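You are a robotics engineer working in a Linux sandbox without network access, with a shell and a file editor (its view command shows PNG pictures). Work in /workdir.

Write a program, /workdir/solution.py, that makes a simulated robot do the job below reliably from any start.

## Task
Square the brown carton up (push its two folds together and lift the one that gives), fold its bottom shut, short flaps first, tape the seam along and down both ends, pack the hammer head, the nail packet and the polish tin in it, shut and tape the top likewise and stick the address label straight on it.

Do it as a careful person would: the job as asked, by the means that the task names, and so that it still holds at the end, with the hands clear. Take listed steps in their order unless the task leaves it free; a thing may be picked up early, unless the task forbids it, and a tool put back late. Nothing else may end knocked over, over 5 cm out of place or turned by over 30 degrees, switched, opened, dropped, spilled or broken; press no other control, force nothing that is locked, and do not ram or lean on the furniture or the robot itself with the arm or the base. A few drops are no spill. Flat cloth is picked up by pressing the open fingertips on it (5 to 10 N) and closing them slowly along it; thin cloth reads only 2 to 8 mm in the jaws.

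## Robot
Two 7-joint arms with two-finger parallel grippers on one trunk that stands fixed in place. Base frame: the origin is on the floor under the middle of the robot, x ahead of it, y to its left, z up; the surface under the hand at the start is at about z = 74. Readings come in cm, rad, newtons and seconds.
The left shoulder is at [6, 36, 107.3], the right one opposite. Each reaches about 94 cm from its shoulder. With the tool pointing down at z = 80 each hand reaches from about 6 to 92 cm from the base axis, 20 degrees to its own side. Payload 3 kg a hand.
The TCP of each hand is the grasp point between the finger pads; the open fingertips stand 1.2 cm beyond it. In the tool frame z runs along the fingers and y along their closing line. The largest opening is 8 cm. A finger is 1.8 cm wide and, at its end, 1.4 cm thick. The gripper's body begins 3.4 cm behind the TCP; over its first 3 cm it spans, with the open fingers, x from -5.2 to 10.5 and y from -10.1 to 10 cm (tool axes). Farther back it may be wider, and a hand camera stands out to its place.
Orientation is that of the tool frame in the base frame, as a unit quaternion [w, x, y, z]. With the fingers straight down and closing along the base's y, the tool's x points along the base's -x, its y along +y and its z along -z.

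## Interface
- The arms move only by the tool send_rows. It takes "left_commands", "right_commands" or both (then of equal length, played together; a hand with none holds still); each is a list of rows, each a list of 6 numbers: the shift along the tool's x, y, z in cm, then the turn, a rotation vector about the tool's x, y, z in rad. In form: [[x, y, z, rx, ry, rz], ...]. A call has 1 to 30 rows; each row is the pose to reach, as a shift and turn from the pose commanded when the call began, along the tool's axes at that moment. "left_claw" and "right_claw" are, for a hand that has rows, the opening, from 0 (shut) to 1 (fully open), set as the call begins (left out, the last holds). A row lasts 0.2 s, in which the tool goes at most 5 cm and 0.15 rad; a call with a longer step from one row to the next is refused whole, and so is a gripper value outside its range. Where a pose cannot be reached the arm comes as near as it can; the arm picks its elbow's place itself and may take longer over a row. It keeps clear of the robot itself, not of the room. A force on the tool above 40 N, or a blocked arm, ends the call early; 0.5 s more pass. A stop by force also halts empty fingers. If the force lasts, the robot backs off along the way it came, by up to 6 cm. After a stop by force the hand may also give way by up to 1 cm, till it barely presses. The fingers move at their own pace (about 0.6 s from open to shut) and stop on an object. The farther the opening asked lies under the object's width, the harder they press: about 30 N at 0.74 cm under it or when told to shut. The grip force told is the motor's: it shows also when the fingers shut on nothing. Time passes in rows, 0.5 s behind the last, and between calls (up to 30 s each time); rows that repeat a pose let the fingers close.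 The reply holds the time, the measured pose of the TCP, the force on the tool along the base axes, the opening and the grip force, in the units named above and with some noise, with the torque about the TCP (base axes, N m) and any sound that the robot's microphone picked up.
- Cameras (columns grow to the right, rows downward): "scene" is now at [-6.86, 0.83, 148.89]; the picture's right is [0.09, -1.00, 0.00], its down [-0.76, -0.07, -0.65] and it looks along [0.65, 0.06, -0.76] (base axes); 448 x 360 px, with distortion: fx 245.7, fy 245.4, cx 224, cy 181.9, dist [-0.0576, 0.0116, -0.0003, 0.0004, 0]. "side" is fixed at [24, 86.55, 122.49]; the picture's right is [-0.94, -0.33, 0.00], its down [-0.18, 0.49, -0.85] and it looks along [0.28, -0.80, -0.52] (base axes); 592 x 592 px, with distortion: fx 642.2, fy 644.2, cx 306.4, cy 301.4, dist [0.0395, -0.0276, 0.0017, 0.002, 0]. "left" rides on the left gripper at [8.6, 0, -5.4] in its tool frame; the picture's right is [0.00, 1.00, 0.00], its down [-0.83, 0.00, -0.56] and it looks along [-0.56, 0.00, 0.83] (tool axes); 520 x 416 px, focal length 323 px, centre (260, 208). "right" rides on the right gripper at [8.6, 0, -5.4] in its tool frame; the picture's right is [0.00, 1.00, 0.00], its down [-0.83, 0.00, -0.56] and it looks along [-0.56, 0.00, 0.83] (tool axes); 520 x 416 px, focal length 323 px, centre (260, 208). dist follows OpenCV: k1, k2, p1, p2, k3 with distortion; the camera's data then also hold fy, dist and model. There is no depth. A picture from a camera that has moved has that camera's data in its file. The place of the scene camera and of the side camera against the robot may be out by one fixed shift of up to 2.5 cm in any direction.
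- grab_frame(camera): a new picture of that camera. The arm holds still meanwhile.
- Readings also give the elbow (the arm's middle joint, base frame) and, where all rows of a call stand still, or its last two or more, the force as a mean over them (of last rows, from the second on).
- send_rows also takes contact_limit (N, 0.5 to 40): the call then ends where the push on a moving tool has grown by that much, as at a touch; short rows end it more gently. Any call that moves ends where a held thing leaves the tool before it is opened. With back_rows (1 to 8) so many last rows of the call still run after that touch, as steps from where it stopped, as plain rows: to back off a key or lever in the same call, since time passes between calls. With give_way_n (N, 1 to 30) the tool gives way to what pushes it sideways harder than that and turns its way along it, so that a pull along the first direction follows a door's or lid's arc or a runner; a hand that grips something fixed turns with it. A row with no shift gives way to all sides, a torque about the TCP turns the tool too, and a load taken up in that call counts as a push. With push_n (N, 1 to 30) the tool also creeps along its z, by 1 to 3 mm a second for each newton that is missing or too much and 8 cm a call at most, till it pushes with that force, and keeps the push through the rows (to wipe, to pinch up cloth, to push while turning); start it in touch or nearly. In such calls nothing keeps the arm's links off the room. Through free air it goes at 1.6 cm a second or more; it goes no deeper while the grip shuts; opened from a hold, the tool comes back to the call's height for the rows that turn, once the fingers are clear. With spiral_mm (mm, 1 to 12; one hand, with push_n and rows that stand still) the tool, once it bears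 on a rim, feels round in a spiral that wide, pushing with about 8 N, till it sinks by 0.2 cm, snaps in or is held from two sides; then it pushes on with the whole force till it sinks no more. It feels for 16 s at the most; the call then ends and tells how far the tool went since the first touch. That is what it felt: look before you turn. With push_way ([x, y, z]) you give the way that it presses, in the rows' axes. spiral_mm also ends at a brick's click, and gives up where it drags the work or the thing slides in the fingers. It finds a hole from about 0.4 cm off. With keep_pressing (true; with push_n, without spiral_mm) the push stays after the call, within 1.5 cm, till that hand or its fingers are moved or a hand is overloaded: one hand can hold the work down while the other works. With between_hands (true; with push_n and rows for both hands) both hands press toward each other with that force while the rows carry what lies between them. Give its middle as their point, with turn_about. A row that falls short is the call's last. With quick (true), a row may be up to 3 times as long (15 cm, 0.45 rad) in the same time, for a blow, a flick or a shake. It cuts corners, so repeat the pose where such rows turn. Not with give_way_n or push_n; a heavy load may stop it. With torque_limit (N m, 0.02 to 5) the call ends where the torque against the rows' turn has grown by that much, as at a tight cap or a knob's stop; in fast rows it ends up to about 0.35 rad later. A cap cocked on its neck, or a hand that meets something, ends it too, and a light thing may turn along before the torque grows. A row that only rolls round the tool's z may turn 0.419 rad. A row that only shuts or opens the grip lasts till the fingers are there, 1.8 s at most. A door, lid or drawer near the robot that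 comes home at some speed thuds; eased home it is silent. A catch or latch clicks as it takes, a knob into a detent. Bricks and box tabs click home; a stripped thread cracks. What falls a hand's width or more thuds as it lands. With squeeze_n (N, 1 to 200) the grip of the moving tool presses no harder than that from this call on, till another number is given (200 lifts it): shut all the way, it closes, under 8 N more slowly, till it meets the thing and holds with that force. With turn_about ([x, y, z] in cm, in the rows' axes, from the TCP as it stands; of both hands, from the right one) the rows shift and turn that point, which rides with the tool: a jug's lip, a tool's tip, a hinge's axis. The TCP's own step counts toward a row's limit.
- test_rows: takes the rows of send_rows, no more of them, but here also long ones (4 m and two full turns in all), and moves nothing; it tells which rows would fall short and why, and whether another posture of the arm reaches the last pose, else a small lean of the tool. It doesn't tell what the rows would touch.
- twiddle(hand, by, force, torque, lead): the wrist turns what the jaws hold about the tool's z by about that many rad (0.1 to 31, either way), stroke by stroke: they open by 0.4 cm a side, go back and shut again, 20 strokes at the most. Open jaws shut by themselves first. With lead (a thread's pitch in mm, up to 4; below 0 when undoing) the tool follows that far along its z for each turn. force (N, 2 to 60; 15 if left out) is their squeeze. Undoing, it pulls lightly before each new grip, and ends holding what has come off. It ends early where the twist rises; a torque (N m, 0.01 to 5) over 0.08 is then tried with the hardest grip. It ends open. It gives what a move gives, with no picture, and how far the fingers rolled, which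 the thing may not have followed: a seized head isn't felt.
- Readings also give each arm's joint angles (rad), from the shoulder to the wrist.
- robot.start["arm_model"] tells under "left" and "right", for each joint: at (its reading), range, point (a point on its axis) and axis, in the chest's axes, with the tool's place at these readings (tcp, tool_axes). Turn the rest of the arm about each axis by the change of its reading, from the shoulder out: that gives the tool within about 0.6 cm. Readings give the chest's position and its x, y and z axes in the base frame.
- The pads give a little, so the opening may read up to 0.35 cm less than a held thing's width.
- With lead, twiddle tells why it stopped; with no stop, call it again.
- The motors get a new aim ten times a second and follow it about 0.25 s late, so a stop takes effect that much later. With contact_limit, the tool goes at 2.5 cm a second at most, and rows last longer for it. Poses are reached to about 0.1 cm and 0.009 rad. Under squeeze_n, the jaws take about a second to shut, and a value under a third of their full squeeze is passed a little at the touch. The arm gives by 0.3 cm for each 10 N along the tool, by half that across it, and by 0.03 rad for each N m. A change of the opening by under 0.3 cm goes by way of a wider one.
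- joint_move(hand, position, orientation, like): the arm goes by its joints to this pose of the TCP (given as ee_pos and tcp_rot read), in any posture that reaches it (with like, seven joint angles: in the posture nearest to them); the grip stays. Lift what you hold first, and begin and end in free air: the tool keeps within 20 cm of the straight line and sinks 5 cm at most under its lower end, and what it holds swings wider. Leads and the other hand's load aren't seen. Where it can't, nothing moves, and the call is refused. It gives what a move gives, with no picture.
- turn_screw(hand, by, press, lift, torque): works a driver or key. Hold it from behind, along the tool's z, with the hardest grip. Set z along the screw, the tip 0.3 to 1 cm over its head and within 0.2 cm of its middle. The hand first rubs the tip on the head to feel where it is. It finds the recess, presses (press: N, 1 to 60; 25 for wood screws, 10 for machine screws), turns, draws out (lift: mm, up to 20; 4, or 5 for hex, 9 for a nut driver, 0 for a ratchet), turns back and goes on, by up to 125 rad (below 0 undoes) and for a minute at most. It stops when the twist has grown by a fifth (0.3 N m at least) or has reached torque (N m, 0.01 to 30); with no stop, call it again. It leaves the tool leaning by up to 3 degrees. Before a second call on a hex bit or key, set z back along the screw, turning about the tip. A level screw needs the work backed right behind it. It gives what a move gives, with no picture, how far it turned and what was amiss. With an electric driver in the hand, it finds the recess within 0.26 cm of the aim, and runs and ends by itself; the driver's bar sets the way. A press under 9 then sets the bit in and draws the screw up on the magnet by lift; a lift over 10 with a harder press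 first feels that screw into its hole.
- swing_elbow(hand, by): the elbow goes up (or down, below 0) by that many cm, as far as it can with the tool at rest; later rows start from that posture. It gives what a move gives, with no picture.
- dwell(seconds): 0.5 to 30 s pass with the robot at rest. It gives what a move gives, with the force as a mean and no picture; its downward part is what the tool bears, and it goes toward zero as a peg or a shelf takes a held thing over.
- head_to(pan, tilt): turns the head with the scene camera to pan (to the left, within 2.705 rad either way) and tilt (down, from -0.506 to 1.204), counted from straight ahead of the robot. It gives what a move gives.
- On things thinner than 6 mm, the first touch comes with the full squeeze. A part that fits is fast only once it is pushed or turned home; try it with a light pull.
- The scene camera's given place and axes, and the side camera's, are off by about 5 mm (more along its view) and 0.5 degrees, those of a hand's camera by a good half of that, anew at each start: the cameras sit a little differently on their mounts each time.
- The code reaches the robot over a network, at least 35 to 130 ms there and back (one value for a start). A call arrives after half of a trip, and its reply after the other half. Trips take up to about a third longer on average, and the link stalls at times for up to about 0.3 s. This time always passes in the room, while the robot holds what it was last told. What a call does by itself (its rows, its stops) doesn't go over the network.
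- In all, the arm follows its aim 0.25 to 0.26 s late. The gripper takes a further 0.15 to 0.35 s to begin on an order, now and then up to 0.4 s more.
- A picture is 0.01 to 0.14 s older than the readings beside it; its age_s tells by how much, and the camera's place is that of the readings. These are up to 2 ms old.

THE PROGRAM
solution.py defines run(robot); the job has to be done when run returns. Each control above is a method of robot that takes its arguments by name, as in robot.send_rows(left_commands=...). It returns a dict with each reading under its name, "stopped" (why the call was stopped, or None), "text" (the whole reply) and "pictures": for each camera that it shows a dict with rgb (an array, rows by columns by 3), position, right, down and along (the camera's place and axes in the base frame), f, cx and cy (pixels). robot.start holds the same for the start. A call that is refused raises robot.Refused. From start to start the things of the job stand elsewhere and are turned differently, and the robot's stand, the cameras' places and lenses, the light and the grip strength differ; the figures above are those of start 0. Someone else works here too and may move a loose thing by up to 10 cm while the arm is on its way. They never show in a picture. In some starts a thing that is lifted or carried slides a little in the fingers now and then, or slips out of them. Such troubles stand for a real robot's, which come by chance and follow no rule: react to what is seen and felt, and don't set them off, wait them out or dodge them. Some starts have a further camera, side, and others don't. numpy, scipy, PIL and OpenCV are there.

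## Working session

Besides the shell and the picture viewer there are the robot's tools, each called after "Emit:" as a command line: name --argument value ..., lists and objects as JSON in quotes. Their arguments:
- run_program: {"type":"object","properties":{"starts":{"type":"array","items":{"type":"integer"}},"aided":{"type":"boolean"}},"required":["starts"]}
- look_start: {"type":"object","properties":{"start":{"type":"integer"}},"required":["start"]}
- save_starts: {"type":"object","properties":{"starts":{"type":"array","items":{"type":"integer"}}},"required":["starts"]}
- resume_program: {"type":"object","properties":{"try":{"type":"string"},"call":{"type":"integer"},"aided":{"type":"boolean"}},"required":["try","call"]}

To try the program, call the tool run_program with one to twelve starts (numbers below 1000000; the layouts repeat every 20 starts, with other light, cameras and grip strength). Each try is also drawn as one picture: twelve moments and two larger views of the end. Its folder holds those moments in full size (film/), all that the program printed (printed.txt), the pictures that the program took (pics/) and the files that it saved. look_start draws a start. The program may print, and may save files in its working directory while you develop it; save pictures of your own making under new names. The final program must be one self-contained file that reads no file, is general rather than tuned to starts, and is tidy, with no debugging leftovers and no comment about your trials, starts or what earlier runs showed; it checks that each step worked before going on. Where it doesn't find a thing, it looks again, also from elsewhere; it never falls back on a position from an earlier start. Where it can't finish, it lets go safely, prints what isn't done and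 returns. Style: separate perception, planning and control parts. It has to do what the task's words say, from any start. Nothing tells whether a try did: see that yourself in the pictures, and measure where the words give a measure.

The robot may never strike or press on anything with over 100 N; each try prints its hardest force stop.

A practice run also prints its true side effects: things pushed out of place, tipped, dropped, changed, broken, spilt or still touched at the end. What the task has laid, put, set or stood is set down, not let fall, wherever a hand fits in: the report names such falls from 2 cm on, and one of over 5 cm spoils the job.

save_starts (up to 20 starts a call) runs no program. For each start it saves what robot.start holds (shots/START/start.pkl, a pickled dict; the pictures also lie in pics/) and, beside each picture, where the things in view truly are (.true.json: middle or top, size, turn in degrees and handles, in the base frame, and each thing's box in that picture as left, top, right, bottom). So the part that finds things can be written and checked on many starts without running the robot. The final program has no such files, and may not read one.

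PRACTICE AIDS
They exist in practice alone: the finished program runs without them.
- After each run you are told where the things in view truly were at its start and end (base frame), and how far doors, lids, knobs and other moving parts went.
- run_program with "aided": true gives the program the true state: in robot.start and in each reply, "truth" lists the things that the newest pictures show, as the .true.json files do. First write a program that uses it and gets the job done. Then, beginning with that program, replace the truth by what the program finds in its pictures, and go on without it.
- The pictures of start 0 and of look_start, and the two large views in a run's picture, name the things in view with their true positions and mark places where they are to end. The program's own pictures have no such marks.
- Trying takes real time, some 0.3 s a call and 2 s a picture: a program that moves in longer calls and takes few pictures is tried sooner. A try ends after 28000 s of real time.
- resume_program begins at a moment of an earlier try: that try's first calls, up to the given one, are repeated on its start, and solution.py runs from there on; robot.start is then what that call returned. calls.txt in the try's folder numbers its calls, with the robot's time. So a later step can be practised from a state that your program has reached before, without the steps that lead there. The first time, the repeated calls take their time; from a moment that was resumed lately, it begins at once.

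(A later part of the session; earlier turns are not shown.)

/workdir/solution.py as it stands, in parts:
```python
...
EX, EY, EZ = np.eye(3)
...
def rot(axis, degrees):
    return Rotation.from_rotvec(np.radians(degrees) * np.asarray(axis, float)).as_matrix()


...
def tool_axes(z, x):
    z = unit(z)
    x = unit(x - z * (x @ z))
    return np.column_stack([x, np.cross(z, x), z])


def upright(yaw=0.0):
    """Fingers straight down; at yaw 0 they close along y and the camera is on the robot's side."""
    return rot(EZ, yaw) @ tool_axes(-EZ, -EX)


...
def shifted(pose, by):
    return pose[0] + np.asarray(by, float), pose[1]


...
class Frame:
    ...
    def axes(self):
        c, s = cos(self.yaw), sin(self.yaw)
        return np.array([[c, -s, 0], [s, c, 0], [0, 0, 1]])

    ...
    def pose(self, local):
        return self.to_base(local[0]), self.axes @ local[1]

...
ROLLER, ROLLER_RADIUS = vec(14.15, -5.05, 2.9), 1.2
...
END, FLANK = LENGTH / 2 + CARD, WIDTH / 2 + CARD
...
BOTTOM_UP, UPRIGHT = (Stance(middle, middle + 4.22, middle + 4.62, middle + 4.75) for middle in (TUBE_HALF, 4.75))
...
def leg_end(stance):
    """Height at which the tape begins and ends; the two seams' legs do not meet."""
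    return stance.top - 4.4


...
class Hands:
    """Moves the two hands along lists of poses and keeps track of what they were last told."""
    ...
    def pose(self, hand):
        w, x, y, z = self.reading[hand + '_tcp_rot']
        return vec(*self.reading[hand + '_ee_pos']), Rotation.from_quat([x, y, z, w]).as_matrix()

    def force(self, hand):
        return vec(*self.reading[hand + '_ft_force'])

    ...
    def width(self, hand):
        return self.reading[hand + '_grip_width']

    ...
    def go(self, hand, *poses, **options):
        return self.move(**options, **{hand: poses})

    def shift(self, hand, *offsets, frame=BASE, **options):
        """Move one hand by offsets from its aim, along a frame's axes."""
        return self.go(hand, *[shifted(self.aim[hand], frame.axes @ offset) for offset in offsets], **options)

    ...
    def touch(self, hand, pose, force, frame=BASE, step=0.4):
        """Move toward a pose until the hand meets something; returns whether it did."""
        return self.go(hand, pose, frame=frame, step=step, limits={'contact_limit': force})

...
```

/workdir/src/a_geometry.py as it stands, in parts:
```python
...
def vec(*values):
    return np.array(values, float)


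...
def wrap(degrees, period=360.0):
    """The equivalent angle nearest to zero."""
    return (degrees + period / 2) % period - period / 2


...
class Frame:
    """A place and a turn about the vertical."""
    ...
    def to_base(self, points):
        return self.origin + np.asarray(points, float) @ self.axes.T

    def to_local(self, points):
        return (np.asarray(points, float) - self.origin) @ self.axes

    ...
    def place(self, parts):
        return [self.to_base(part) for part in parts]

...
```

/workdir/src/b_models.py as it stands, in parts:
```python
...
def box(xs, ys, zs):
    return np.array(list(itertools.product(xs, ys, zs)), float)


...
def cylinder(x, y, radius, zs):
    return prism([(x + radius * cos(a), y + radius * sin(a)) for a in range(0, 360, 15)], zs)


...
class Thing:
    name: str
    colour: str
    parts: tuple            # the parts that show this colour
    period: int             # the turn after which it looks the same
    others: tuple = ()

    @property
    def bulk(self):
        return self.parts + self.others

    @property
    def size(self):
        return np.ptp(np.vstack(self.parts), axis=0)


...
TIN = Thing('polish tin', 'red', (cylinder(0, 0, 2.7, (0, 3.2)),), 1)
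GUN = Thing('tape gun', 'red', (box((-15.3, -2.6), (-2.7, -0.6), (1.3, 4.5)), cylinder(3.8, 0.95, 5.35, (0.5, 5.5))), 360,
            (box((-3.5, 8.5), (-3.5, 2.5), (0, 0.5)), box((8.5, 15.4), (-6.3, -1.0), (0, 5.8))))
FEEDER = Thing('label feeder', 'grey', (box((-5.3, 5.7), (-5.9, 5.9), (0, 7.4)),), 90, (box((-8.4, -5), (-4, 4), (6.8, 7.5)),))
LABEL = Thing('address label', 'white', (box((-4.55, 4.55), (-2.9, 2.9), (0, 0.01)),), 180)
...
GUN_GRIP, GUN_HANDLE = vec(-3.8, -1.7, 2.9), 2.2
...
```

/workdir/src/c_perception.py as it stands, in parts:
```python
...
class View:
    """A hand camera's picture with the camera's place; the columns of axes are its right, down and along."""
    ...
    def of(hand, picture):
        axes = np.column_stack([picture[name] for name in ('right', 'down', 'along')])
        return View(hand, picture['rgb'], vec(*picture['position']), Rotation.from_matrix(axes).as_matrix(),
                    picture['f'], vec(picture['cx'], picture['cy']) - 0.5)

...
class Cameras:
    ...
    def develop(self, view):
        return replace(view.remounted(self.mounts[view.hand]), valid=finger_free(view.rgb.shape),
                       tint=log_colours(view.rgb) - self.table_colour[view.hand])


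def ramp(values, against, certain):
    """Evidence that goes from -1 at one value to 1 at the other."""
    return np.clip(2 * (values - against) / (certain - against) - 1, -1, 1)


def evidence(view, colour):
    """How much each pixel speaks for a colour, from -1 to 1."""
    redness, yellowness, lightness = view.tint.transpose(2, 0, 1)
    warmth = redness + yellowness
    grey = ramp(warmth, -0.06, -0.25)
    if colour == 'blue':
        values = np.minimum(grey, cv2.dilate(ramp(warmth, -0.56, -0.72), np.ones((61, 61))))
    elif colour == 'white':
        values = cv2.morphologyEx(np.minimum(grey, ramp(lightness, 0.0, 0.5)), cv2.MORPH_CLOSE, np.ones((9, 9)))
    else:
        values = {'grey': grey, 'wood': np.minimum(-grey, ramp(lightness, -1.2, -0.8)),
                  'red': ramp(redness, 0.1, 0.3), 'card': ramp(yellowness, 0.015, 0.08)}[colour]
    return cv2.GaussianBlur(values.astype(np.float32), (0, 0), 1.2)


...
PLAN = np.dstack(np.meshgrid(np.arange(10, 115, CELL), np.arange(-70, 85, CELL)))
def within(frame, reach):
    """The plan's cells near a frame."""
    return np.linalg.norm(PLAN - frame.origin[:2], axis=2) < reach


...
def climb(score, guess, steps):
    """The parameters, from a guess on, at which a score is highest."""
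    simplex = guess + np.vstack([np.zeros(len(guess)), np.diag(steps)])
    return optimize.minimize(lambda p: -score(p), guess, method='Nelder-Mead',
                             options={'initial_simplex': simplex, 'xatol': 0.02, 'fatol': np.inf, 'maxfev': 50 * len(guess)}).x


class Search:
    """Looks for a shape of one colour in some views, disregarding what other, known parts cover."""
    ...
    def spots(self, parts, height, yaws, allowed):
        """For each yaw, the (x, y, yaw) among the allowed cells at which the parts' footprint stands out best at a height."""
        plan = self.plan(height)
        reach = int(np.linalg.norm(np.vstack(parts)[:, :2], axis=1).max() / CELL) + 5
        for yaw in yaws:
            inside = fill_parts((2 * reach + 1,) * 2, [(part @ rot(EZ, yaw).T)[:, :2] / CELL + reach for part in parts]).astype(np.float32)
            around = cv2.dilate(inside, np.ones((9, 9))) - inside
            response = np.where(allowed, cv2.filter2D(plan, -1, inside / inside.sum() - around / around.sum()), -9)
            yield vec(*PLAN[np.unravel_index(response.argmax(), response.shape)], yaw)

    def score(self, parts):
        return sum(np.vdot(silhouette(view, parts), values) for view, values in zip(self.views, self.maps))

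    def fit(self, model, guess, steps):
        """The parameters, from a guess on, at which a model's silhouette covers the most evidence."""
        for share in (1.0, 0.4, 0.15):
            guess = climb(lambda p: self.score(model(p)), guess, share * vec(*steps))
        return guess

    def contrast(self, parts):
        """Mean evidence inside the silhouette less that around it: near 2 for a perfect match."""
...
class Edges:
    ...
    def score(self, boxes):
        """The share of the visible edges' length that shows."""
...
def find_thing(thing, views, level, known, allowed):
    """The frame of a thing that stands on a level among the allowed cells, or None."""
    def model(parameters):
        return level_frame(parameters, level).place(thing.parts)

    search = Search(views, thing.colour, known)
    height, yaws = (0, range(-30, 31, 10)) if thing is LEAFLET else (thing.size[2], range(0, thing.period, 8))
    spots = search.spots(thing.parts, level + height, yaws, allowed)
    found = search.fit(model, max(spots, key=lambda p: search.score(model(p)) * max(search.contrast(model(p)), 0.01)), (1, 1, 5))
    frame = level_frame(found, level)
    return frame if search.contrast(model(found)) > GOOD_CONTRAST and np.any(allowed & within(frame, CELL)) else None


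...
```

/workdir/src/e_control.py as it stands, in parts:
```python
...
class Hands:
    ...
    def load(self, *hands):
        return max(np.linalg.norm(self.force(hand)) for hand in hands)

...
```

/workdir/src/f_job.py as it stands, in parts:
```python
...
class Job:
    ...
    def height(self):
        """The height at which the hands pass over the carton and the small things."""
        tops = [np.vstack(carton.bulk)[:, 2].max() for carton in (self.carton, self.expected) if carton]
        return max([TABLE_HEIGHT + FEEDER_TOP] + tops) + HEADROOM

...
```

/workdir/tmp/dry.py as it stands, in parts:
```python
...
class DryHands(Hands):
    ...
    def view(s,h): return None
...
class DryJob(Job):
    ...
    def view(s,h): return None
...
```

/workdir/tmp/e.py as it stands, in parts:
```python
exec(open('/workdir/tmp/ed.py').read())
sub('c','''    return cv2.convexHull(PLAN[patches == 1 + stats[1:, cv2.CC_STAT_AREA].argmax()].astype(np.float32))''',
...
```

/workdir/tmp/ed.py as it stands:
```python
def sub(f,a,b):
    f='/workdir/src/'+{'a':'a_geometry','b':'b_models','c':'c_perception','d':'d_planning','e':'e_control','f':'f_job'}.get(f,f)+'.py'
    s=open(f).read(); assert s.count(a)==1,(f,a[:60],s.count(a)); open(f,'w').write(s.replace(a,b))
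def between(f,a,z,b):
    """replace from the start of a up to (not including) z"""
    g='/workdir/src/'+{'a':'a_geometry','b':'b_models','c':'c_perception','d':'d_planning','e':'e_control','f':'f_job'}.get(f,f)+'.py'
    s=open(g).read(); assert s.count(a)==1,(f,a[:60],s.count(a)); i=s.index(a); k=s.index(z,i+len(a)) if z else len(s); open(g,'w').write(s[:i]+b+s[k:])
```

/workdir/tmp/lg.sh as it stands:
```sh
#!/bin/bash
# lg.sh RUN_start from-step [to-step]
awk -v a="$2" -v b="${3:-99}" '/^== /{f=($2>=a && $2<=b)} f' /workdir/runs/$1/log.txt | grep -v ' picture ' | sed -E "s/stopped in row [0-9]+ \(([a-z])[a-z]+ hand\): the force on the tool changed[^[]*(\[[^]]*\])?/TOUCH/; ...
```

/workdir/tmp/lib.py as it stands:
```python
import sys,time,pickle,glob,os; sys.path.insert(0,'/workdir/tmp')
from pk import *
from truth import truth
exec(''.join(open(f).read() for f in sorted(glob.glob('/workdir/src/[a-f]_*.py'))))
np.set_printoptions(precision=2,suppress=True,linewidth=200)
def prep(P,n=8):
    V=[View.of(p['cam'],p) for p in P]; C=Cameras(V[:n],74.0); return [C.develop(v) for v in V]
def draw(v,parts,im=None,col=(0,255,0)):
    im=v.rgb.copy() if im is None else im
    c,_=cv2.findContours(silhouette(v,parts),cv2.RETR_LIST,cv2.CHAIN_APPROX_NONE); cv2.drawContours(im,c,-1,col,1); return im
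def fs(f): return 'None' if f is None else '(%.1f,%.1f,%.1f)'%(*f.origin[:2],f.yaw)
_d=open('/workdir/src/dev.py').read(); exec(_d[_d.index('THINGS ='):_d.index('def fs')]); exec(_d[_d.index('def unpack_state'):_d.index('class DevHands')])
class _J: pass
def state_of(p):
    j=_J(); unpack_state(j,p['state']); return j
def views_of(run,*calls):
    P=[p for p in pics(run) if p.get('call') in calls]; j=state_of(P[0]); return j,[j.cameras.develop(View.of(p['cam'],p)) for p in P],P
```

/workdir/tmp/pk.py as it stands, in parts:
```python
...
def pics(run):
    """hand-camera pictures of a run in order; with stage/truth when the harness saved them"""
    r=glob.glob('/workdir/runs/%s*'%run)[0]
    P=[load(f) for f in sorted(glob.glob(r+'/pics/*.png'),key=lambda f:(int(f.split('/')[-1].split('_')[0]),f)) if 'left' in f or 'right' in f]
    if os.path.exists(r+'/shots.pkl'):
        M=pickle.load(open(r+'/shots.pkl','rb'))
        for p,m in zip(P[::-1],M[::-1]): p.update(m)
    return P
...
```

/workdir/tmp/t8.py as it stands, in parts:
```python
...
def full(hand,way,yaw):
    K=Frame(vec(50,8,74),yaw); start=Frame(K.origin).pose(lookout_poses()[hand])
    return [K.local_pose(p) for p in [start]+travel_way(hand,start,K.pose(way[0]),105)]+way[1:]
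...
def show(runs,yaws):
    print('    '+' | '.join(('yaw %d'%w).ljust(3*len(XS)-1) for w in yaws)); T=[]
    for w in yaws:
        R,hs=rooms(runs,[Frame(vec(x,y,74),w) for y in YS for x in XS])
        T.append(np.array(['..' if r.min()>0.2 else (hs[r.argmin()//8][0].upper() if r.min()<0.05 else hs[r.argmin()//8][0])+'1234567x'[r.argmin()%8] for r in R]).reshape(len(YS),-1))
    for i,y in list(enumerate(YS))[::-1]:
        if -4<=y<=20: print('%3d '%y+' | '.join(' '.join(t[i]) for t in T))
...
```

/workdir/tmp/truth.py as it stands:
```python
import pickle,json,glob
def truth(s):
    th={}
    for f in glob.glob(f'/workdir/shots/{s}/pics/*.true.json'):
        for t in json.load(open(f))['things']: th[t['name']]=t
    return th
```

View /workdir/tmp/m.png

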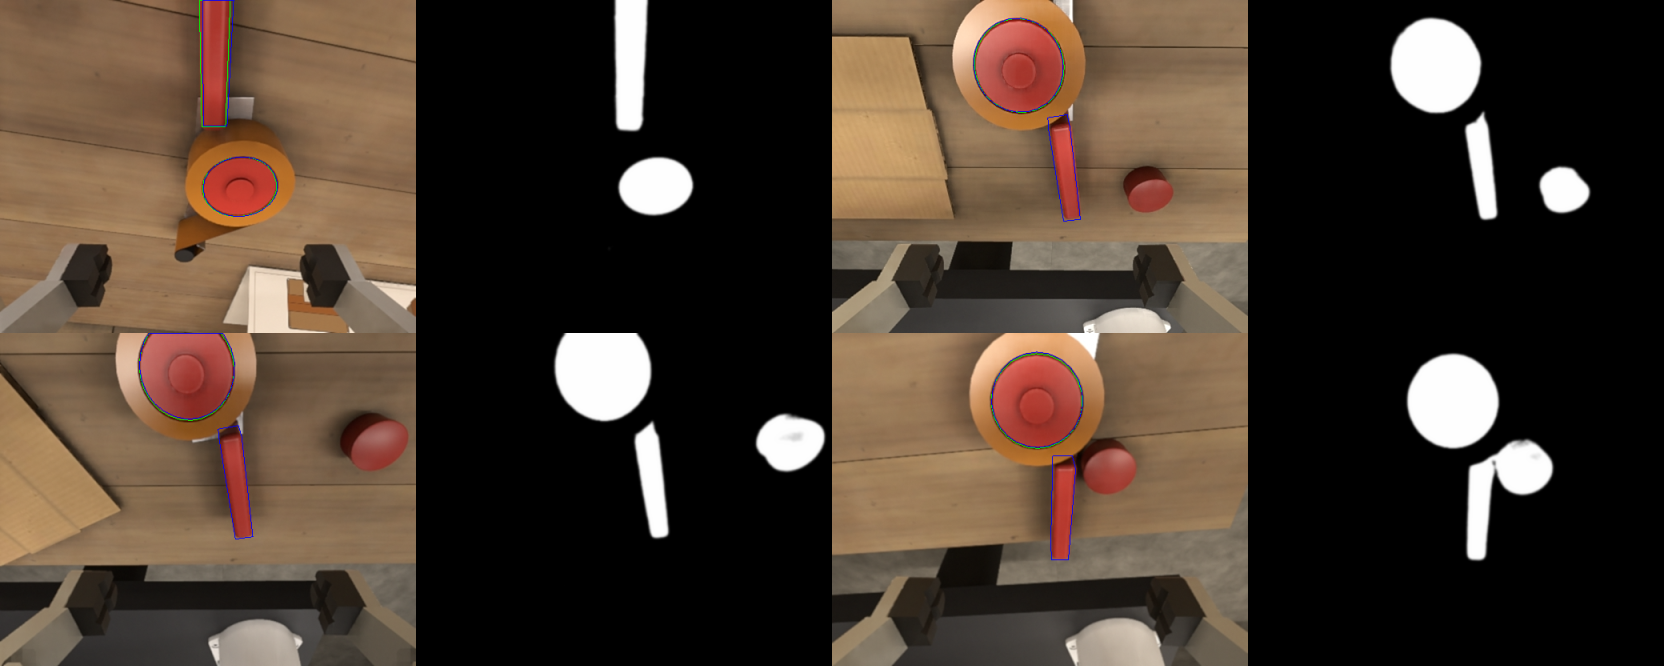

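```bash
cd /workdir; cat > tmp/k3.py <<'EOF'
exec(open('tmp/lib.py').read())
G=pickle.load(open('tmp/gunset.pkl','rb'))
old_ev=evidence
def evidence(view,colour):
    if colour=='red':
        r,y,l=view.tint.transpose(2,0,1)
        return cv2.GaussianBlur(ramp(r-y,0.15,0.45).astype(np.float32),(0,0),1.2)
    return old_ev(view,colour)
D=[]
for r,f,m,o,yaw in G[::3]:
    p=load(f); p.update(m); j=state_of(p); v=j.cameras.develop(View.of(p['cam'],p)); D.append((Search([v],'red'),Frame(o,yaw)))
def parts(q): return (box((q[0],q[1]),(q[2],q[3]),(q[4],q[5])),cylinder(q[6],q[7],q[8],(q[9]-0.3,q[9])))
q=vec(-15.3,-2.6,-2.7,-0.6,1.3,4.5,3.8,0.95,3.65,5.6)
sc=lambda q:sum(s.score(T.place(parts(q))) for s,T in D)
print(sc(q))
for k in range(2):
    q=climb(sc,q,np.full(10,0.2)); print(q,sc(q))
EOF
time python tmp/k3.py
```

```text
328583.9
[-15.19  -2.39  -2.8   -0.67   1.59   4.3    3.68   0.95   3.63   5.58] 335275.34
[-15.25  -2.42  -2.81  -0.66   1.85   4.27   3.68   0.96   3.64   5.56] 335645.78
real	0m5.698s
user	0m5.575s
sys	0m0.317s
```

```bash
cd /workdir; cat > tmp/k4.py <<'EOF'
exec(open('/workdir/tmp/ed.py').read())
between('b',"GUN = Thing(","FEEDER = Thing(","""GUN = Thing('tape gun', 'red', (box((-15.3, -2.5), (-2.75, -0.65), (1.8, 4.3)), cylinder(3.7, 0.95, 3.65, (5.2, 5.55))), 360,
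            (cylinder(3.7, 0.95, 5.35, (0.5, 5.5)), box((-3.5, 8.5), (-3.5, 2.5), (0, 0.5)), box((8.5, 15.4), (-6.3, -1.0), (0, 5.8))))
""")
sub('b',"""    @property
    def size(self):
        return np.ptp(np.vstack(self.parts), axis=0)
""","""    @property
    def size(self):
        return np.vstack(self.parts).max(axis=0) - np.vstack(self.parts).min(axis=0) * (1, 1, 0)
""")
sub('c',"'red': ramp(redness, 0.1, 0.3),","'red': ramp(redness - yellowness, 0.15, 0.45),")
sub('c','''        """For each yaw, the (x, y, yaw) among the allowed cells at which the parts' footprint stands out best at a height."""''',
 '''        """For each yaw, the (x, y, yaw) among the allowed cells at which the parts' footprint stands out most at a height, and by how much."""''')
sub('c',"            yield vec(*PLAN[np.unravel_index(response.argmax(), response.shape)], yaw)","            yield vec(*PLAN[np.unravel_index(response.argmax(), response.shape)], yaw), response.max()")
sub('c',"""    spots = search.spots(thing.parts, level + height, yaws, allowed)
    found = search.fit(model, max(spots, key=lambda p: search.score(model(p)) * max(search.contrast(model(p)), 0.01)), (1, 1, 5))
""","""    guess, _ = max(search.spots(thing.parts, level + height, yaws, allowed), key=lambda spot: promise(*spot))
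    found = search.fit(model, guess, (1, 1, 5))
""")
sub('c',"""    search = Search(views, thing.colour, known)
    height, yaws""","""    def promise(parameters, response):
        return search.score(model(parameters)) * max(search.contrast(model(parameters)), 0.01) * max(response, 0.01)

    search = Search(views, thing.colour, known)
    height, yaws""")
EOF
python tmp/k4.py; cat > tmp/k1.py <<'EOF'
exec(open('tmp/lib.py').read())
G=pickle.load(open('tmp/gunset.pkl','rb'))
E=[]
for r,f,m,o,yaw in G:
    p=load(f); p.update(m); j=state_of(p); v=j.cameras.develop(View.of(p['cam'],p)); T=Frame(o,yaw)
    fr=find_thing(GUN,[v],74.0,[q for t,F in j.places.items() if t is not GUN for q in F.place(t.bulk)],within(T,14))
    if fr is None: E.append([9,9,9,0]); print('none',r,f); continue
    d=T.to_local(fr.to_base(GUN_GRIP))-GUN_GRIP
    E.append([d[0],d[1],wrap(fr.yaw-yaw),Search([v],'red').contrast(fr.place(GUN.parts))])
E=np.array(E); print('mean',np.median(E,0),'max',np.abs(E).max(0),'p90',np.percentile(np.abs(E),90,axis=0),'min contrast',E[:,3].min())
EOF
time python tmp/k1.py; ls tmp/*.py | tr '\n' ' '; cat tmp/g4.py
```

```text
mean [ 0.   -0.01  0.13  1.82] max [0.27 0.14 0.74 1.85] p90 [0.15 0.08 0.47 1.84] min contrast 1.7727498421877872
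tmp/arm.py tmp/armb.py tmp/c1.py tmp/cal.py tmp/crop.py tmp/dbg_drag.py tmp/dry.py tmp/e.py tmp/e1.py tmp/e2.py tmp/e58.py tmp/ed.py tmp/edge.py tmp/g1.py tmp/g2.py tmp/g3.py tmp/g4.py tmp/h1.py tmp/h2.py tmp/h3.py tmp/h4.py tmp/h5.py tmp/h6.py tmp/i1.py tmp/i2.py tmp/j1.py tmp/j2.py tmp/j3.py tmp/j4.py tmp/j5.py tmp/j6.py tmp/k1.py tmp/k2.py tmp/k3.py tmp/k4.py tmp/k5.py tmp/lay.py tmp/lib.py tmp/looks.py tmp/mont.py tmp/pk.py tmp/post.py tmp/pp.py tmp/r1.py tmp/r2.py tmp/sites.py tmp/t1.py tmp/t10.py tmp/t11.py tmp/t12.py tmp/t13.py tmp/t14.py tmp/t2.py tmp/t3.py tmp/t4.py tmp/t5.py tmp/t6.py tmp/t7.py tmp/t8.py tmp/t9.py tmp/truth.py tmp/x1.py exec(open('/workdir/tmp/lib.py').read())
# regression of surveys and of close looks, label presence
import re
for s in map(int,sys.argv[2:]):
    run='%s_start%d'%(sys.argv[1],s); P=pics(run); V=prep(P[:8]); t0=time.time()
    table=find_table(V,74); places={}; o=''
    T={}
    for p in P[:8]: T.update(p.get('truth',{}))
    for th in (LEAFLET, FEEDER, GUN, FLAT, TIN, PACKET, HAMMER):
        known=[q for t,F in places.items() for q in F.place(t.bulk)]; a=(V,74,known,on_table(table))
        f=find_feeder(*a) if th is FEEDER else find_flat(*a) if th is FLAT else find_thing(th,*a)
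        if f: places[th]=f
        old=state_of(P[8]).places[th]
        o+=' %s %s'%(th.name.split()[-1][:4],'NONE' if not f else '%.1f/%.0f'%(f.gap(old),wrap(f.yaw-old.yaw,th.period)))
    print(s,o,'%.0fs'%(time.time()-t0)); o=''
    log=open(glob.glob('/workdir/runs/'+run)[0]+'/log.txt').read().split('\n')
    for a,b in zip(log,log[1:]):
        m=re.match(r'   found (tape gun|hammer head|nail packet|polish tin) .*\[\(\[(.*), (.*)\], (.*), ',b)
        if m and ' picture ' in a and ' s0 ' not in a:
            j,W,Q=views_of(run,int(a.split()[0])); th=THINGS[m[1]]; tr=Frame(vec(float(m[2]),float(m[3]),74),float(m[4]))
            known=[q for t,F in j.places.items() if t is not th for q in F.place(t.bulk)]+(j.carton.bulk if j.carton else [])
            f=find_thing(th,W,74,known,within(j.places[th],14)&on_table(j.table)); o+=' %s %s'%(m[1].split()[-1][:3],'NONE' if not f else '%.1f/%.0f'%(f.gap(tr),wrap(f.yaw-tr.yaw,min(th.period,360 if th is GUN else 180))))
    print('   ',o)
    L=[p for p in P if p.get('stage')=='s14']
    if len(L)>3:
        j,W,Q=views_of(run,L[2]['call']); print('    label',coloured_area(W,'white',j.carton.frame.moved(LABEL_PLACE+3*EX),2,3),coloured_area(W,'white',j.carton.frame.moved(LABEL_PLACE+3*EX-6*EY),2,3))
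real	1m13.548s
user	1m13.043s
sys	0m0.680s
```

```bash
cd /workdir; W=190 tmp/lg.sh 060_start90 6 6 | tail -50
```

```text
153 s6 L[-7.6 1.6 17.6] F[-1.5 0. 17.5] T0.18 w6.35 R[ 4.5 -46.6 39. ] F[0.2 0.2 -0.5] T0.04 w7.98 
155 s6 L[-7.6 1.5 17.7] F[-1. -0.1 16.2] T0.19 w6.35 R[-15.6 -23.5 42.8] F[0.3 -0.2 -0.2] T0.01 w7.98 
 found tape gun None [([63.2, -32.3], -18.0, 176)]
 TROUBLE the tape gun is not to be seen ['run_gun', 'take_gun', 'pick_up', 'approach', 'find_again', 'check']
 TROUBLE three tries to run the tape gun over the seam failed ['shut_and_tape', 'persist', 'persist']
157 s6 L[-8.2 1.7 20.8] F[0.2 0.1 1.6] T0.06 w6.35 R[-14.9 -23. 46.8] F[-0.2 -0.2 -0.1] T0.03 w7.98 
158 s6 L[-5.3 16. 32.6] F[0.9 -0.9 -0.5] T0.03 w7.98 R[ 6.8 -16. 32.7] F[-0.1 -0.6 0.1] T0.03 w7.98 
 carton (59.5,13.1,0.3) [55. 52. 89.] true (59.4,13.1,-2.4) bbf=53 btf=1 bw=93 fbf=53 ftf=-0 lbf=96 ltf=0 lw=87 rbf=94 rtf=-0 rw=87
161 s6 L[2. 12.1 24.9] F[1.1 0.1 0.2] T0.03 w1.03 R[ 7.4 -12.3 25.1] F[0.3 -0. -0.6] T0.05 w1.01 
162 s6 L[2. 10.8 21.8] F[-0.3 1. -1. ] T0.04 w1.03 R[ 7.4 -11. 21.8] F[0.4 0.3 0.3] T0.04 w1.01 
163 s6 c L[2. 3.3 19. ] F[-0.8 -0.4 3.7] T0.07 w1.03 R[7.4 -3.5 19. ] F[1.6 0.8 3.9] T0.05 w1.06 
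164 s6 L[2. 3.4 18. ] F[0.3 -2.7 4.5] T0.04 w1.03 R[7.3 -3.6 18.1] F[0.4 2.5 5.5] T0.04 w1.06 
165 s6 dwel L[2. 3.4 18. ] F[0.2 -3. 4.3] T0.06 w1.03 R[7.3 -3.6 18.1] F[-1.1 2.7 4.5] T0.08 w1.06 
166 s6 p L[2. 3.4 18. ] F[1.3 -2.6 5.1] T0.04 w1.03 R[7.3 -3.6 17.8] F[-2. 0.7 12.2] T0.07 w1.01 
167 s6 L[2. 10.2 24.9] F[0.2 -0.5 0.2] T0.04 w1.03 R[7.4 -3.7 17.8] F[-2.3 0.9 12.7] T0.08 w1.01 
168 s6 L[-6.9 5.6 25.3] F[0. 0.2 -0.3] T0.01 w6.38 R[7.4 -3.7 17.8] F[-1.4 -0.1 11.6] T0.07 w1.01 
 near: hands 1.8 fixed 20.1
169 s6 L[-7. -0.1 18.1] F[0.4 -1.3 3.7] T0.13 w6.36 R[7.4 -3.7 17.8] F[-1.6 0.4 12.1] T0.06 w1.01 
 near: hands 1.9 fixed 20.2
170 s6 p L[-7. -0.1 17.6] F[-3.5 -0.3 17.3] T0.21 w6.35 R[7.4 -3.7 17.8] F[-1.2 1.4 12.9] T0.06 w1.01 
 near: hands 2.5 fixed 22.1
171 s6 L[-7. -0.1 17.6] F[-5.6 -0.2 18.3] T0.27 w6.35 R[10.9 -11.7 25.1] F[0.7 -0.1 0.2] T0.01 w1.01 
172 s6 L[-7. -0.1 17.6] F[-4.3 -0.3 17.6] T0.20 w6.35 R[ 8.9 -16.1 32.6] F[0.3 -0.5 -0.1] T0.05 w8.02 
 carton (59.6,13.0,-2.1) [90 90 90] true (59.4,13.1,-2.4) bbf=90 btf=0 bw=92 fbf=90 ftf=0 lbf=96 ltf=0 lw=88 rbf=94 rtf=-0 rw=88
174 s6 L[-7.1 -0.3 17.6] F[-3.8 -0.4 17.3] T0.21 w6.34 R[10.7 -36.6 19.8] F[-0.2 -0. 0. ] T0.06 w8.02 
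 found tape gun None [([63.2, -32.3], -18.0, 176)]
176 s6 L[-7.1 -0.3 17.6] F[-3.9 -0.6 16.8] T0.23 w6.34 R[-12.3 -33.5 36.3] F[-0.1 -0.3 -0.1] T0.04 w8.02 
178 s6 L[-7.1 -0.3 17.6] F[-3.6 0.2 18.6] T0.20 w6.34 R[-4.9 -29.3 37.7] F[0.3 -0.2 -0.8] T0.03 w8.02 
180 s6 L[-7.1 -0.3 17.6] F[-3.2 0.4 17.2] T0.23 w6.34 R[-9.4 -30.2 36.9] F[-0.2 -0.1 -0.5] T0.02 w8.02 
182 s6 L[-7.1 -0.3 17.6] F[-3.4 -0.7 17.4] T0.20 w6.34 R[ 5.4 -27.6 38.2] F[-0.2 0.2 -1.2] T0.02 w8.02 
 found tape gun None [([63.2, -32.3], -18.0, 176)]
184 s6 L[-7.1 -0.3 17.6] F[-3.8 0.9 17.3] T0.18 w6.34 R[-7.5 -52.3 36. ] F[-0.1 -0. 0.4] T0.04 w8.02 
186 s6 L[-7.1 -0.3 17.6] F[-2.3 1.4 17.2] T0.22 w6.34 R[11. -46.1 39.1] F[0.1 -0.5 -0.2] T0.01 w8.02 
188 s6 L[-7.1 -0.3 17.6] F[-1.5 0.4 17.7] T0.21 w6.34 R[-11.9 -25.5 42.8] F[-0.2 -0.4 -0.8] T0.02 w8.02 
 found tape gun None [([63.2, -32.3], -18.0, 176)]
 TROUBLE the tape gun is not to be seen ['run_gun', 'take_gun', 'pick_up', 'approach', 'find_again', 'check']
190 s6 L[-7.1 -0.3 17.6] F[-1.9 -0.5 16.6] T0.19 w6.37 R[ 9.8 -15.6 32.8] F[-0.5 -0.7 -0.5] T0.01 w8.02 
 carton (59.6,13.0,-1.9) [90 90 90] true (59.5,13.1,-2.0) bbf=90 btf=0 bw=92 fbf=90 ftf=0 lbf=96 ltf=0 lw=88 rbf=94 rtf=-0 rw=88
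192 s6 L[-7.1 -0.3 17.6] F[-1. -0.9 16.9] T0.18 w6.37 R[10.6 -36.9 19.7] F[0.7 -0.3 -1.2] T0.01 w8.02 
 found tape gun None [([63.2, -32.3], -18.0, 176)]
194 s6 L[-7.1 -0.3 17.6] F[-1.7 -1.1 16.6] T0.22 w6.37 R[-12.3 -33.6 36.8] F[-0.3 0.5 0.3] T0.03 w8.02 
196 s6 L[-7.1 -0.2 17.6] F[-1. 0.1 17.5] T0.21 w6.37 R[-4.6 -29.1 37.9] F[0.6 -0.8 -0.2] T0.05 w8.02 
198 s6 L[-7.1 -0.3 17.6] F[-1. 0.4 16.4] T0.20 w6.37 R[-9.7 -30.2 36.9] F[0.5 -0.3 -0.6] T0.01 w8.02 
200 s6 L[-7.1 -0.2 17.6] F[-0.8 0.2 16.8] T0.21 w6.37 R[ 5.1 -27.5 38.3] F[-0.2 -0.2 -0.6] T0.05 w8.02 
 found tape gun None [([63.2, -32.3], -18.0, 176)]
202 s6 L[-7.1 -0.2 17.6] F[-1.5 -0.1 16.9] T0.21 w6.37 R[-7.8 -52.1 36. ] F[-0.7 -0.1 -0.2] T0.02 w8.02 
204 s6 L[-7.1 -0.2 17.6] F[-1.3 -0.7 17.1] T0.22 w6.37 R[10.6 -46.3 38.9] F[-0.8 -0.4 1. ] T0.06 w8.02 
206 s6 L[-7.1 -0.3 17.6] F[-0.5 -0. 16.6] T0.19 w6.37 R[-12.1 -25.3 42.9] F[-0.2 -0.7 -0.3] T0.01 w8.02 
 found tape gun None [([63.2, -32.3], -18.0, 176)]
 TROUBLE the tape gun is not to be seen ['run_gun', 'take_gun', 'pick_up', 'approach', 'find_again', 'check']
```

```bash
cd /workdir; W=190 tmp/lg.sh 060_start90 6 6 | grep -E -A3 -B22 -m1 'TROUBLE'; grep -h "left the tool" runs/05[4-9]*/log.txt runs/060*/log.txt | cut -c1-150; grep -l "left the tool" runs/05[4-9]*/log.txt runs/060*/log.txt; python - <<'EOF'
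exec(open('/workdir/tmp/lib.py').read())
P=[p for p in pics('060_start90') if p.get('call') in (175,177,179,181,183,185)]
show(P,3,1)
EOF
```

```text
102 s6 L[2.1 10.9 21.9] F[0. -0.4 0.3] T0.02 w0.92 R[ 7.7 -11.1 21.8] F[-0.7 0. 0.1] T0.04 w1.05 
103 s6 c L[2.2 3.3 19.5] F[1.6 1.8 7.4] T0.15 w0.95 R[7.6 -3.7 19.5] F[2.9 -1.4 6.5] T0.04 w1.00 
104 s6 L[2.1 3.4 18.4] F[3.7 -3.8 8.3] T0.14 w0.95 R[7.5 -3.5 18.3] F[0.5 3.7 7.7] T0.09 w1.03 
105 s6 dwel L[2.1 3.4 18.3] F[1.6 -4.5 6.2] T0.12 w0.95 R[7.5 -3.6 18.2] F[1. 3.5 6.7] T0.09 w1.03 
106 s6 p L[2. 3.4 18.3] F[2.9 -2.1 6.4] T0.10 w0.95 R[7.5 -3.5 17.8] F[-0.8 2.2 10.9] T0.11 w1.03 
107 s6 L[2. 10. 25.1] F[0.5 0.2 -0.8] T0.01 w0.95 R[7.5 -3.6 17.8] F[-1.8 -1. 12. ] T0.07 w1.03 
108 s6 L[-7.2 5.6 25.3] F[0.8 0.3 0. ] T0.02 w6.38 R[7.5 -3.6 17.8] F[-1.4 -0.6 11.2] T0.05 w1.04 
 near: hands 1.8 fixed 19.4
109 s6 L[-7. -0.3 18.2] F[-1.5 -2.7 8.2] T0.18 w6.35 R[7.5 -3.6 17.8] F[-0.6 1.2 12.4] T0.02 w1.04 
 near: hands 1.9 fixed 19.7
110 s6 p L[-6.9 -0.4 17.6] F[-3.6 -2.2 16.9] T0.17 w6.31 R[7.5 -3.5 17.8] F[-0. 2.2 10.7] T0.08 w1.04 
 near: hands 2.5 fixed 22.8
111 s6 L[-7. -0.3 17.6] F[-4. -1.8 16.2] T0.17 w6.31 R[10.3 -11.8 25.2] F[-0.2 0.2 -0.3] T0.04 w1.04 
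112 s6 L[-6.9 -0.3 17.6] F[-3.1 -2. 17.4] T0.24 w6.31 R[10.5 -15.2 32.6] F[0.5 0. -0.3] T0.04 w7.98 
 carton (60.3,12.4,2.2) [90 90 90] true (59.9,12.5,0.0) bbf=90 btf=1 bw=92 fbf=90 ftf=-1 lbf=96 ltf=0 lw=88 rbf=94 rtf=-0 rw=88
114 s6 L[-7.4 1.5 17.6] F[-4.1 -1.3 16.6] T0.21 w6.34 R[ 7.4 -36.4 19.6] F[-0.1 0.1 -0.2] T0.00 w7.98 
 found tape gun (72.6,-21.6,10.3) [([72.4, -21.6], 10.0, 0)]
116 s6 L[-7.4 1.5 17.6] F[-2.7 -0.8 17.3] T0.25 w6.34 R[ 7.3 -36.5 7.3] F[-0.1 -0.1 0. ] T0.04 w4.56 
117 s6 c L[-7.3 1.5 17.6] F[-2.9 -0.5 17.5] T0.23 w6.34 R[ 7.7 -36.7 2.9] F[0.4 -0. 0. ] T0.01 w4.56 
118 s6 L[-7.3 1.5 17.6] F[-4.5 -0.9 18. ] T0.21 w6.34 R[ 7.7 -36.7 2.9] F[-0.6 0.3 0.7] T0.22 w2.16 
119 s6 L[-7.3 1.5 17.6] F[-3.2 -0.4 17. ] T0.24 w6.34 R[ 0.5 -36.2 29.4] F[0.3 -0.3 -3.6] T0.30 w2.16 
120 s6 L[-7.3 1.5 17.6] F[-2.9 -0.5 16.5] T0.23 w6.34 R[ 6.8 -27.1 32.6] F[-0.7 0.1 -0.9] T0.07 w0.00 stopped in row 9 (right hand): the held thing left the tool; the commanded pose is now t
 TROUBLE a move was stopped (stopped in row 9 (right hand): the held thing left the tool; the commanded pose is now the measured one) ['run_gun', 'tape_far_end', 'roll', 'go', 'move', 'move'
121 s6 L[-7.3 1.5 17.6] F[-3.4 -0.4 17.1] T0.19 w6.35 R[ 7.6 -15.5 32.8] F[-1.2 0.2 -0.3] T0.03 w7.98 
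 carton (60.8,12.4,2.4) [90 90 90] true (60.0,12.6,0.4) bbf=90 btf=1 bw=92 fbf=90 ftf=-1 lbf=96 ltf=0 lw=88 rbf=94 rtf=-0 rw=88
123 s6 L[-7.8 1.5 17.6] F[-3. -1.1 17.1] T0.17 w6.35 R[ 6.8 -36.6 20. ] F[-0.2 0. -0.1] T0.01 w7.98 
113 s6 send   L[-7.  1.6 17.7] F[1.2 -0. 14.4] T0.19 w6.44 R[ 7.4 -36.5 25.7] F[-0.2 0.6 2. ] T0.06 w0.00 stopped in row 8 (right hand): the held thin
   TROUBLE a move was stopped (stopped in row 8 (right hand): the held thing left the tool; the commanded pose is now the measured one) ['run_gun', 's
154 s6 send   L[0.1 6.2 17.7] F[1.3 -1. 15.3] T0.29 w6.42 R[ 7.5 -36.7  4.9] F[0.3 -0.  0.7] T0.05 w0.01 stopped in row 22 (right hand): the held thin
   TROUBLE a move was stopped (stopped in row 22 (right hand): the held thing left the tool; the commanded pose is now the measured one) ['run_gun', '
123 s6 send   L[0.  6.2 17.7] F[-3.1 2.4 16.2] T0.10 w6.36 R[-2.8 -23.  26.4] F[-0.3 -0.4 0.2] T0.04 w0.00 stopped in row 12 (right hand): the held th
   TROUBLE a move was stopped (stopped in row 12 (right hand): the held thing left the tool; the commanded pose is now the measured one) ['free_hand',
120 s6 send   L[-7.3 1.5 17.6] F[-2.9 -0.5 16.5] T0.23 w6.34 R[ 6.8 -27.1 32.6] F[-0.7 0.1 -0.9] T0.07 w0.00 stopped in row 9 (right hand): the held t
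   TROUBLE a move was stopped (stopped in row 9 (right hand): the held thing left the tool; the commanded pose is now the measured one) ['run_gun', 't
runs/055_start30/log.txt
runs/060_start80/log.txt
runs/060_start90/log.txt
```

View /workdir/tmp/m.png

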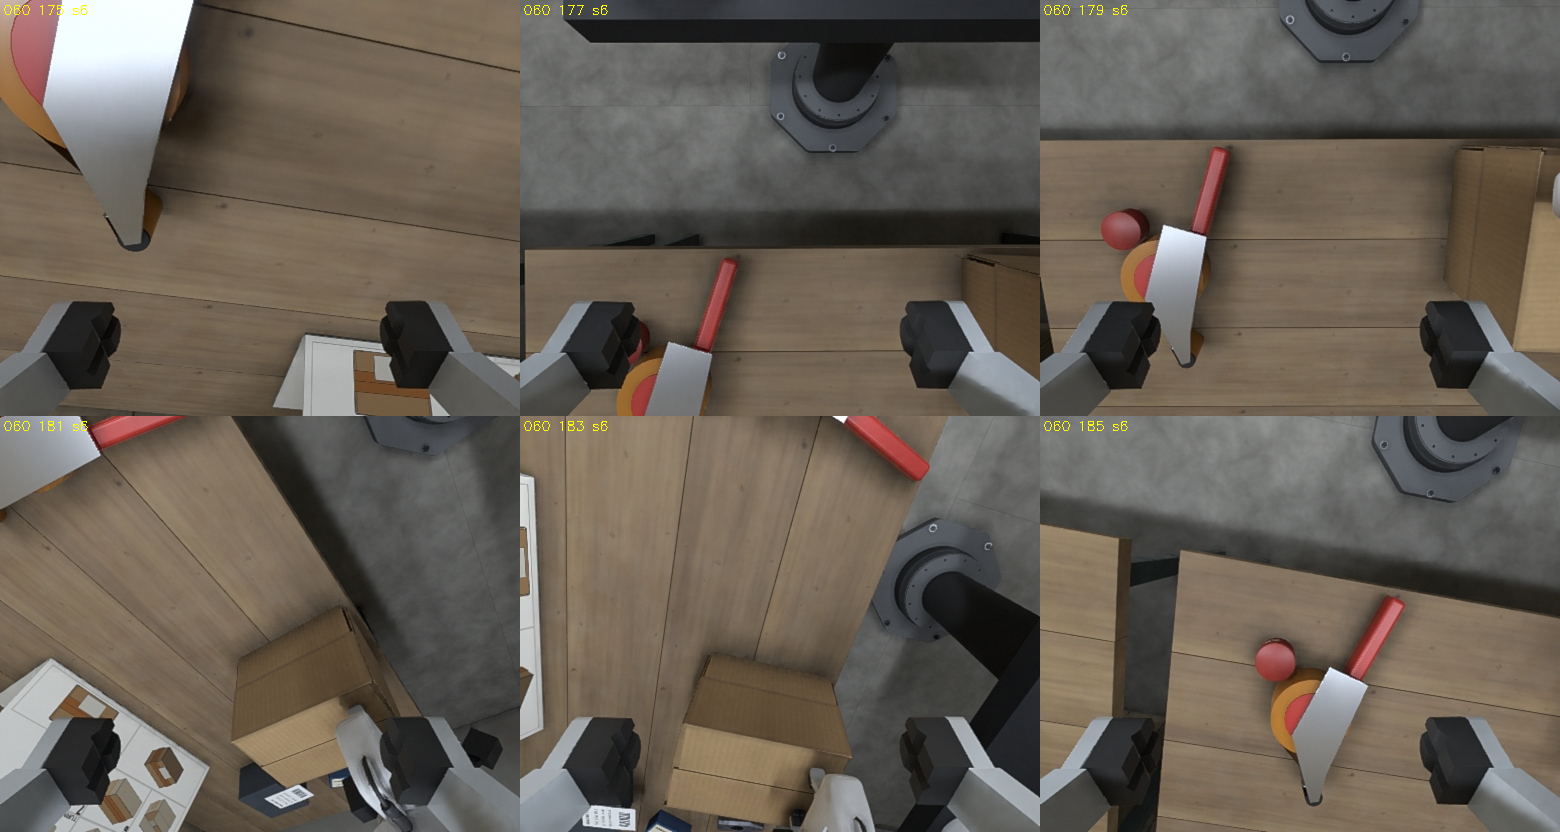

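```bash
cd /workdir; W=150 tmp/lg.sh 060_start81 6 6 | sed -E 's/L\[[^]]*\] F\[[^]]*\] T[0-9.]+ w[0-9.]+ R/R/' | sed -n 12,48p; cat tmp/x1.py; cat build.py; ls runs/060_start81; head -c 600 runs/060_start81/calls.txt
```

```text
 near: hands 1.9 fixed 14.0
86 s6 p R[7.5 -3.7 17.8] F[0.7 1.3 11. ] T0.07 w1.01 
 near: hands 2.5 fixed 12.7
87 s6 R[10.5 -11.8 25.2] F[0.9 -0. 0.4] T0.01 w1.01 
88 s6 R[ 7.6 -16.2 32.5] F[0.6 -0.8 -0.7] T0.02 w8.00 
 carton (49.2,13.5,5.9) [90 90 90] true (49.2,13.4,3.6) bbf=90 btf=1 bw=93 fbf=90 ftf=-0 lbf=96 ltf=0 lw=87 rbf=93 rtf=0 rw=87
90 s6 R[-3.5 -32.3 20. ] F[0.4 0.6 0.1] T0.04 w8.00 
 found tape gun (52.6,-16.6,10.3) [([52.4, -16.6], 10.0, 0)]
92 s6 R[-3.4 -32. 7.3] F[0.5 -0.1 -0.1] T0.08 w4.59 
93 s6 c R[-3.5 -32.2 2.9] F[-0.6 0.1 -0.8] T0.00 w4.59 
94 s6 R[-3.4 -32.2 2.9] F[-0.5 0.7 0.7] T0.26 w2.24 
95 s6 R[-3.3 -32.2 29.3] F[0.4 0.6 -4.1] T0.24 w2.24 
96 s6 R[16.9 0.1 29.5] F[-0.6 -0.1 -3.8] T0.11 w2.24 
97 s6 c R[15.8 -0. 29.6] F[1.2 1.1 -5.2] T0.18 w2.24 TOUCH
98 s6 R[15.3 0. 29.5] F[3. -0.1 -3.9] T0.55 w2.25 
99 s6 R[15. -0.1 29.5] F[3.1 -0.3 -4.4] T0.63 w2.27 
100 s6 R[14.6 -0.1 29.5] F[4.4 -0.2 -4.4] T0.60 w2.32 
101 s6 R[14.6 -0.1 30.8] F[2.9 -0.1 -3.7] T0.52 w2.33 
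102 s6 R[14.3 -0.1 30.9] F[4.1 0.3 -4.1] T0.61 w2.35 
103 s6 R[14.3 -0.1 30.9] F[4. -0.5 -4.1] T0.59 w2.35 
104 s6 R[14.3 -0. 32. ] F[2.2 0.5 -4.7] T0.48 w2.39 
 TROUBLE the roller does not bear on the wall ['run_gun', 'tape_far_end', 'roll_along_wall', 'check']
105 s6 R[16.2 -0.2 41.2] F[0.2 -0. -4.7] T0.13 w2.18 
106 s6 R[-3.3 -32.4 5.5] F[-0.4 1.1 -3.2] T0.15 w2.18 
107 s6 c R[-3.4 -32.5 3. ] F[-0.2 -0.8 0.3] T0.09 w2.18 TOUCH
108 s6 R[-3.5 -32.5 3. ] F[-0. -0.1 -0.2] T0.03 w3.22 
109 s6 R[-3.4 -32.4 16.8] F[-0.5 0.9 -0.5] T0.03 w3.22 
110 s6 R[ 6.8 -16.2 32.8] F[-0.3 -0.1 -0.3] T0.04 w7.95 
 carton (49.4,13.3,4.5) [90 90 90] true (49.2,13.5,3.2) bbf=90 btf=1 bw=93 fbf=90 ftf=-0 lbf=95 ltf=0 lw=87 rbf=93 rtf=0 rw=87
112 s6 R[-2.6 -32.1 19.9] F[0.4 0.1 0.3] T0.03 w7.95 
 found tape gun (52.9,-16.7,10.6) [([52.7, -16.7], 10.0, 0)]
114 s6 R[-2.6 -32.3 7.2] F[0.8 -0.2 0.6] T0.04 w4.59 
115 s6 c R[-2.4 -32.2 3. ] F[0.5 0.5 0.6] T0.03 w4.59 
116 s6 R[-2.4 -32.2 3. ] F[1.2 1.1 -0.9] T0.24 w2.21 
117 s6 R[-2.8 -32. 29.4] F[0.2 -0. -3.1] T0.24 w2.21 
118 s6 R[17. 0.1 29.6] F[-0.5 -0.4 -2.6] T0.13 w2.21 
119 s6 c R[15.4 0. 29.8] F[1.3 0.1 -4.5] T0.18 w2.21 TOUCH
import sys,glob
src=''.join(open(f).read() for f in sorted(glob.glob('/workdir/src/[a-e]_*.py')))
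src+='''
def run(robot):
    H=Hands(robot); H.aim['left']=H.unloaded_pose('left'); mode=%r
    goal=shifted(H.aim['left'],3*vec(cos(75),sin(75),0))
    try:
        if mode=='push': H.push(8,step=1.0,hold=2,left=[goal])
        else: H.go('left',goal,step=1.0,hold=2)
    except Trouble as t: print(t)
    print(H.reading['text'][:900])
'''%sys.argv[1]
open('/workdir/solution.py','w').write(src)
"""python build.py final | dev [tries=N] [last=K] [from=RUN:STEP]"""
import sys, glob, pickle
src = ''.join(open(f).read() for f in sorted(glob.glob('/workdir/src/[a-f]_*.py')))
if sys.argv[1] == 'dev':
    o = dict(a.split('=') for a in sys.argv[2:]); R = None
    if 'from' in o:
        run, step = o['from'].split(':'); R = pickle.load(open(glob.glob('/workdir/runs/%s*' % run)[0] + '/states.pkl', 'rb'))[int(step)]
        print('resume', glob.glob('/workdir/runs/%s*' % run)[0].split('/')[-1], 'call', R['call'])
    src += '\nARM_MODEL = %r\n' % pickle.load(open('/workdir/shots/0/start.pkl', 'rb'))['arm_model']
    src += open('/workdir/src/dev.py').read() + '\nTRIES, LAST, RESUME, FILM = %s, %s, %r, %r\n' % (o.get('tries', 1), o.get('last', 99), R, (o.get('film', '').split(','), int(o.get('rows', 8)), o.get('cam', 'scene')))
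open('/workdir/solution.py', 'w').write(src); compile(src, 'solution.py', 'exec')
calls.txt
film
film.png
log.txt
pics
printed.txt
shots.pkl
solution.py
states.pkl
1 2.4 s send_rows
2 2.5 s grab_frame
3 2.5 s grab_frame
4 4.3 s send_rows
5 4.4 s grab_frame
6 4.5 s grab_frame
7 7.5 s send_rows
8 7.5 s grab_frame
9 7.6 s grab_frame
10 10.6 s send_rows
11 10.7 s grab_frame
12 10.8 s grab_frame
13 32.8 s send_rows
14 32.9 s grab_frame
15 33.0 s grab_frame
16 36.2 s send_rows
17 37.8 s send_rows
18 41.9 s send_rows
19 45.1 s send_rows
20 45.1 s grab_frame
21 45.2 s grab_frame
22 48.5 s send_rows
23 48.5 s grab_frame
24 48.6 s grab_frame
25 55.1 s send_rows
26 56.7 s send_rows
27 59.1 s send_rows
28 60.1 s send_rows
29 61.7 s send_rows
30 65.3 s send_rows
31 6
```

```bash
cd /workdir; cat > tmp/x2.py <<'EOF'
import sys,glob
src=''.join(open(f).read() for f in sorted(glob.glob('/workdir/src/[a-e]_*.py')))
src+='''
np.set_printoptions(precision=2,suppress=True,linewidth=200)
def run(robot):
    H=Hands(robot); K=Frame(vec(49.2,13.4,74),3.6); G=Frame(vec(52.4,-16.6,74),10); low=leg_end(BOTTOM_UP)
    for name,incl,grip,tilts in %s:
        gp=(vec(*grip),rot(EY,-incl)@upright()); pose=G.pose(gp)
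        def rp(x,z,tilt,y=0):
            A=rot(EY,tilt)@tool_axes(EY,EZ)@upright().T
            return vec(x,y,z)+A@(gp[0]-ROLLER),A@gp[1]
        try:
            H.go('right',shifted(pose,4.5*EZ),opening=4.6)
            print(name,'met',H.touch('right',pose,6,step=0.6)); H.grip('right',0); print(' w',H.width('right'),H.reading['right_grasp_force'],H.force('right'))
            H.go('right',shifted(pose,26*EZ))
            x=END+ROLLER_RADIUS
            H.go('right',rp(x+1.2,BOTTOM_UP.top+4,tilts[0],-12),rp(x+1.2,BOTTOM_UP.top+2,tilts[0]),frame=K,step=4,swing=.12)
            for tilt in tilts:
                H.go('right',rp(x+1.2,low,tilt),frame=K,step=2,hold=8); f0=K.axes.T@H.force('right'); t0=K.axes.T@vec(*H.reading['right_ft_torque']); o=[]
                for d in (0.5,1.0,1.5,2.2,3.0):
                    H.go('right',rp(x-d,low,tilt),frame=K,step=0.4,hold=8); o.append('%%.1f:%%.1f/%%.2f/%%.2f'%%(d,(K.axes.T@H.force('right'))[0],-(K.axes.T@vec(*H.reading['right_ft_torque']))[1],H.width('right')))
                print(' tilt',tilt,'free',f0,t0,' '.join(o),H.reading['right_grasp_force'])
            H.go('right',rp(x+1.2,low,tilt),rp(x+1.2,BOTTOM_UP.top+4,tilt),rp(x+1.2,BOTTOM_UP.top+4,tilt,-12),frame=K,step=3,swing=.12)
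            H.go('right',shifted(pose,20*EZ),shifted(pose,2.5*EZ),hold=3); H.touch('right',shifted(pose,-1.5*EZ),3); H.grip('right',3.4,4); H.shift('right',6*EZ)
            r=robot.grab_frame(camera='right'); T=r['truth']; T=T['things'] if isinstance(T,dict) else T
            for t in T:
                if t['name']=='red tape gun': G=Frame(vec(*t['centre'][:2],74),t['yaw']); print(' gun',t['centre'],t['yaw'])
        except Trouble as t: print(t); return
'''%sys.argv[1]
open('/workdir/solution.py','w').write(src)
EOF
python tmp/x2.py "[('A',0,(-3.8,-1.7,2.9),(3,-10,-16)),('C',12,(-3.4,-1.7,3.0),(-10,)),('D',-12,(-4.0,-1.7,3.0),(-10,)),('E',0,(-3.8,-1.7,2.0),(-10,))]"; sed -n 88,94p runs/060_start81/calls.txt
```

```text
88 304.7 s send_rows
89 304.7 s grab_frame
90 310.9 s send_rows
91 311.0 s grab_frame
92 313.2 s send_rows
93 315.8 s send_rows
94 317.8 s send_rows
```

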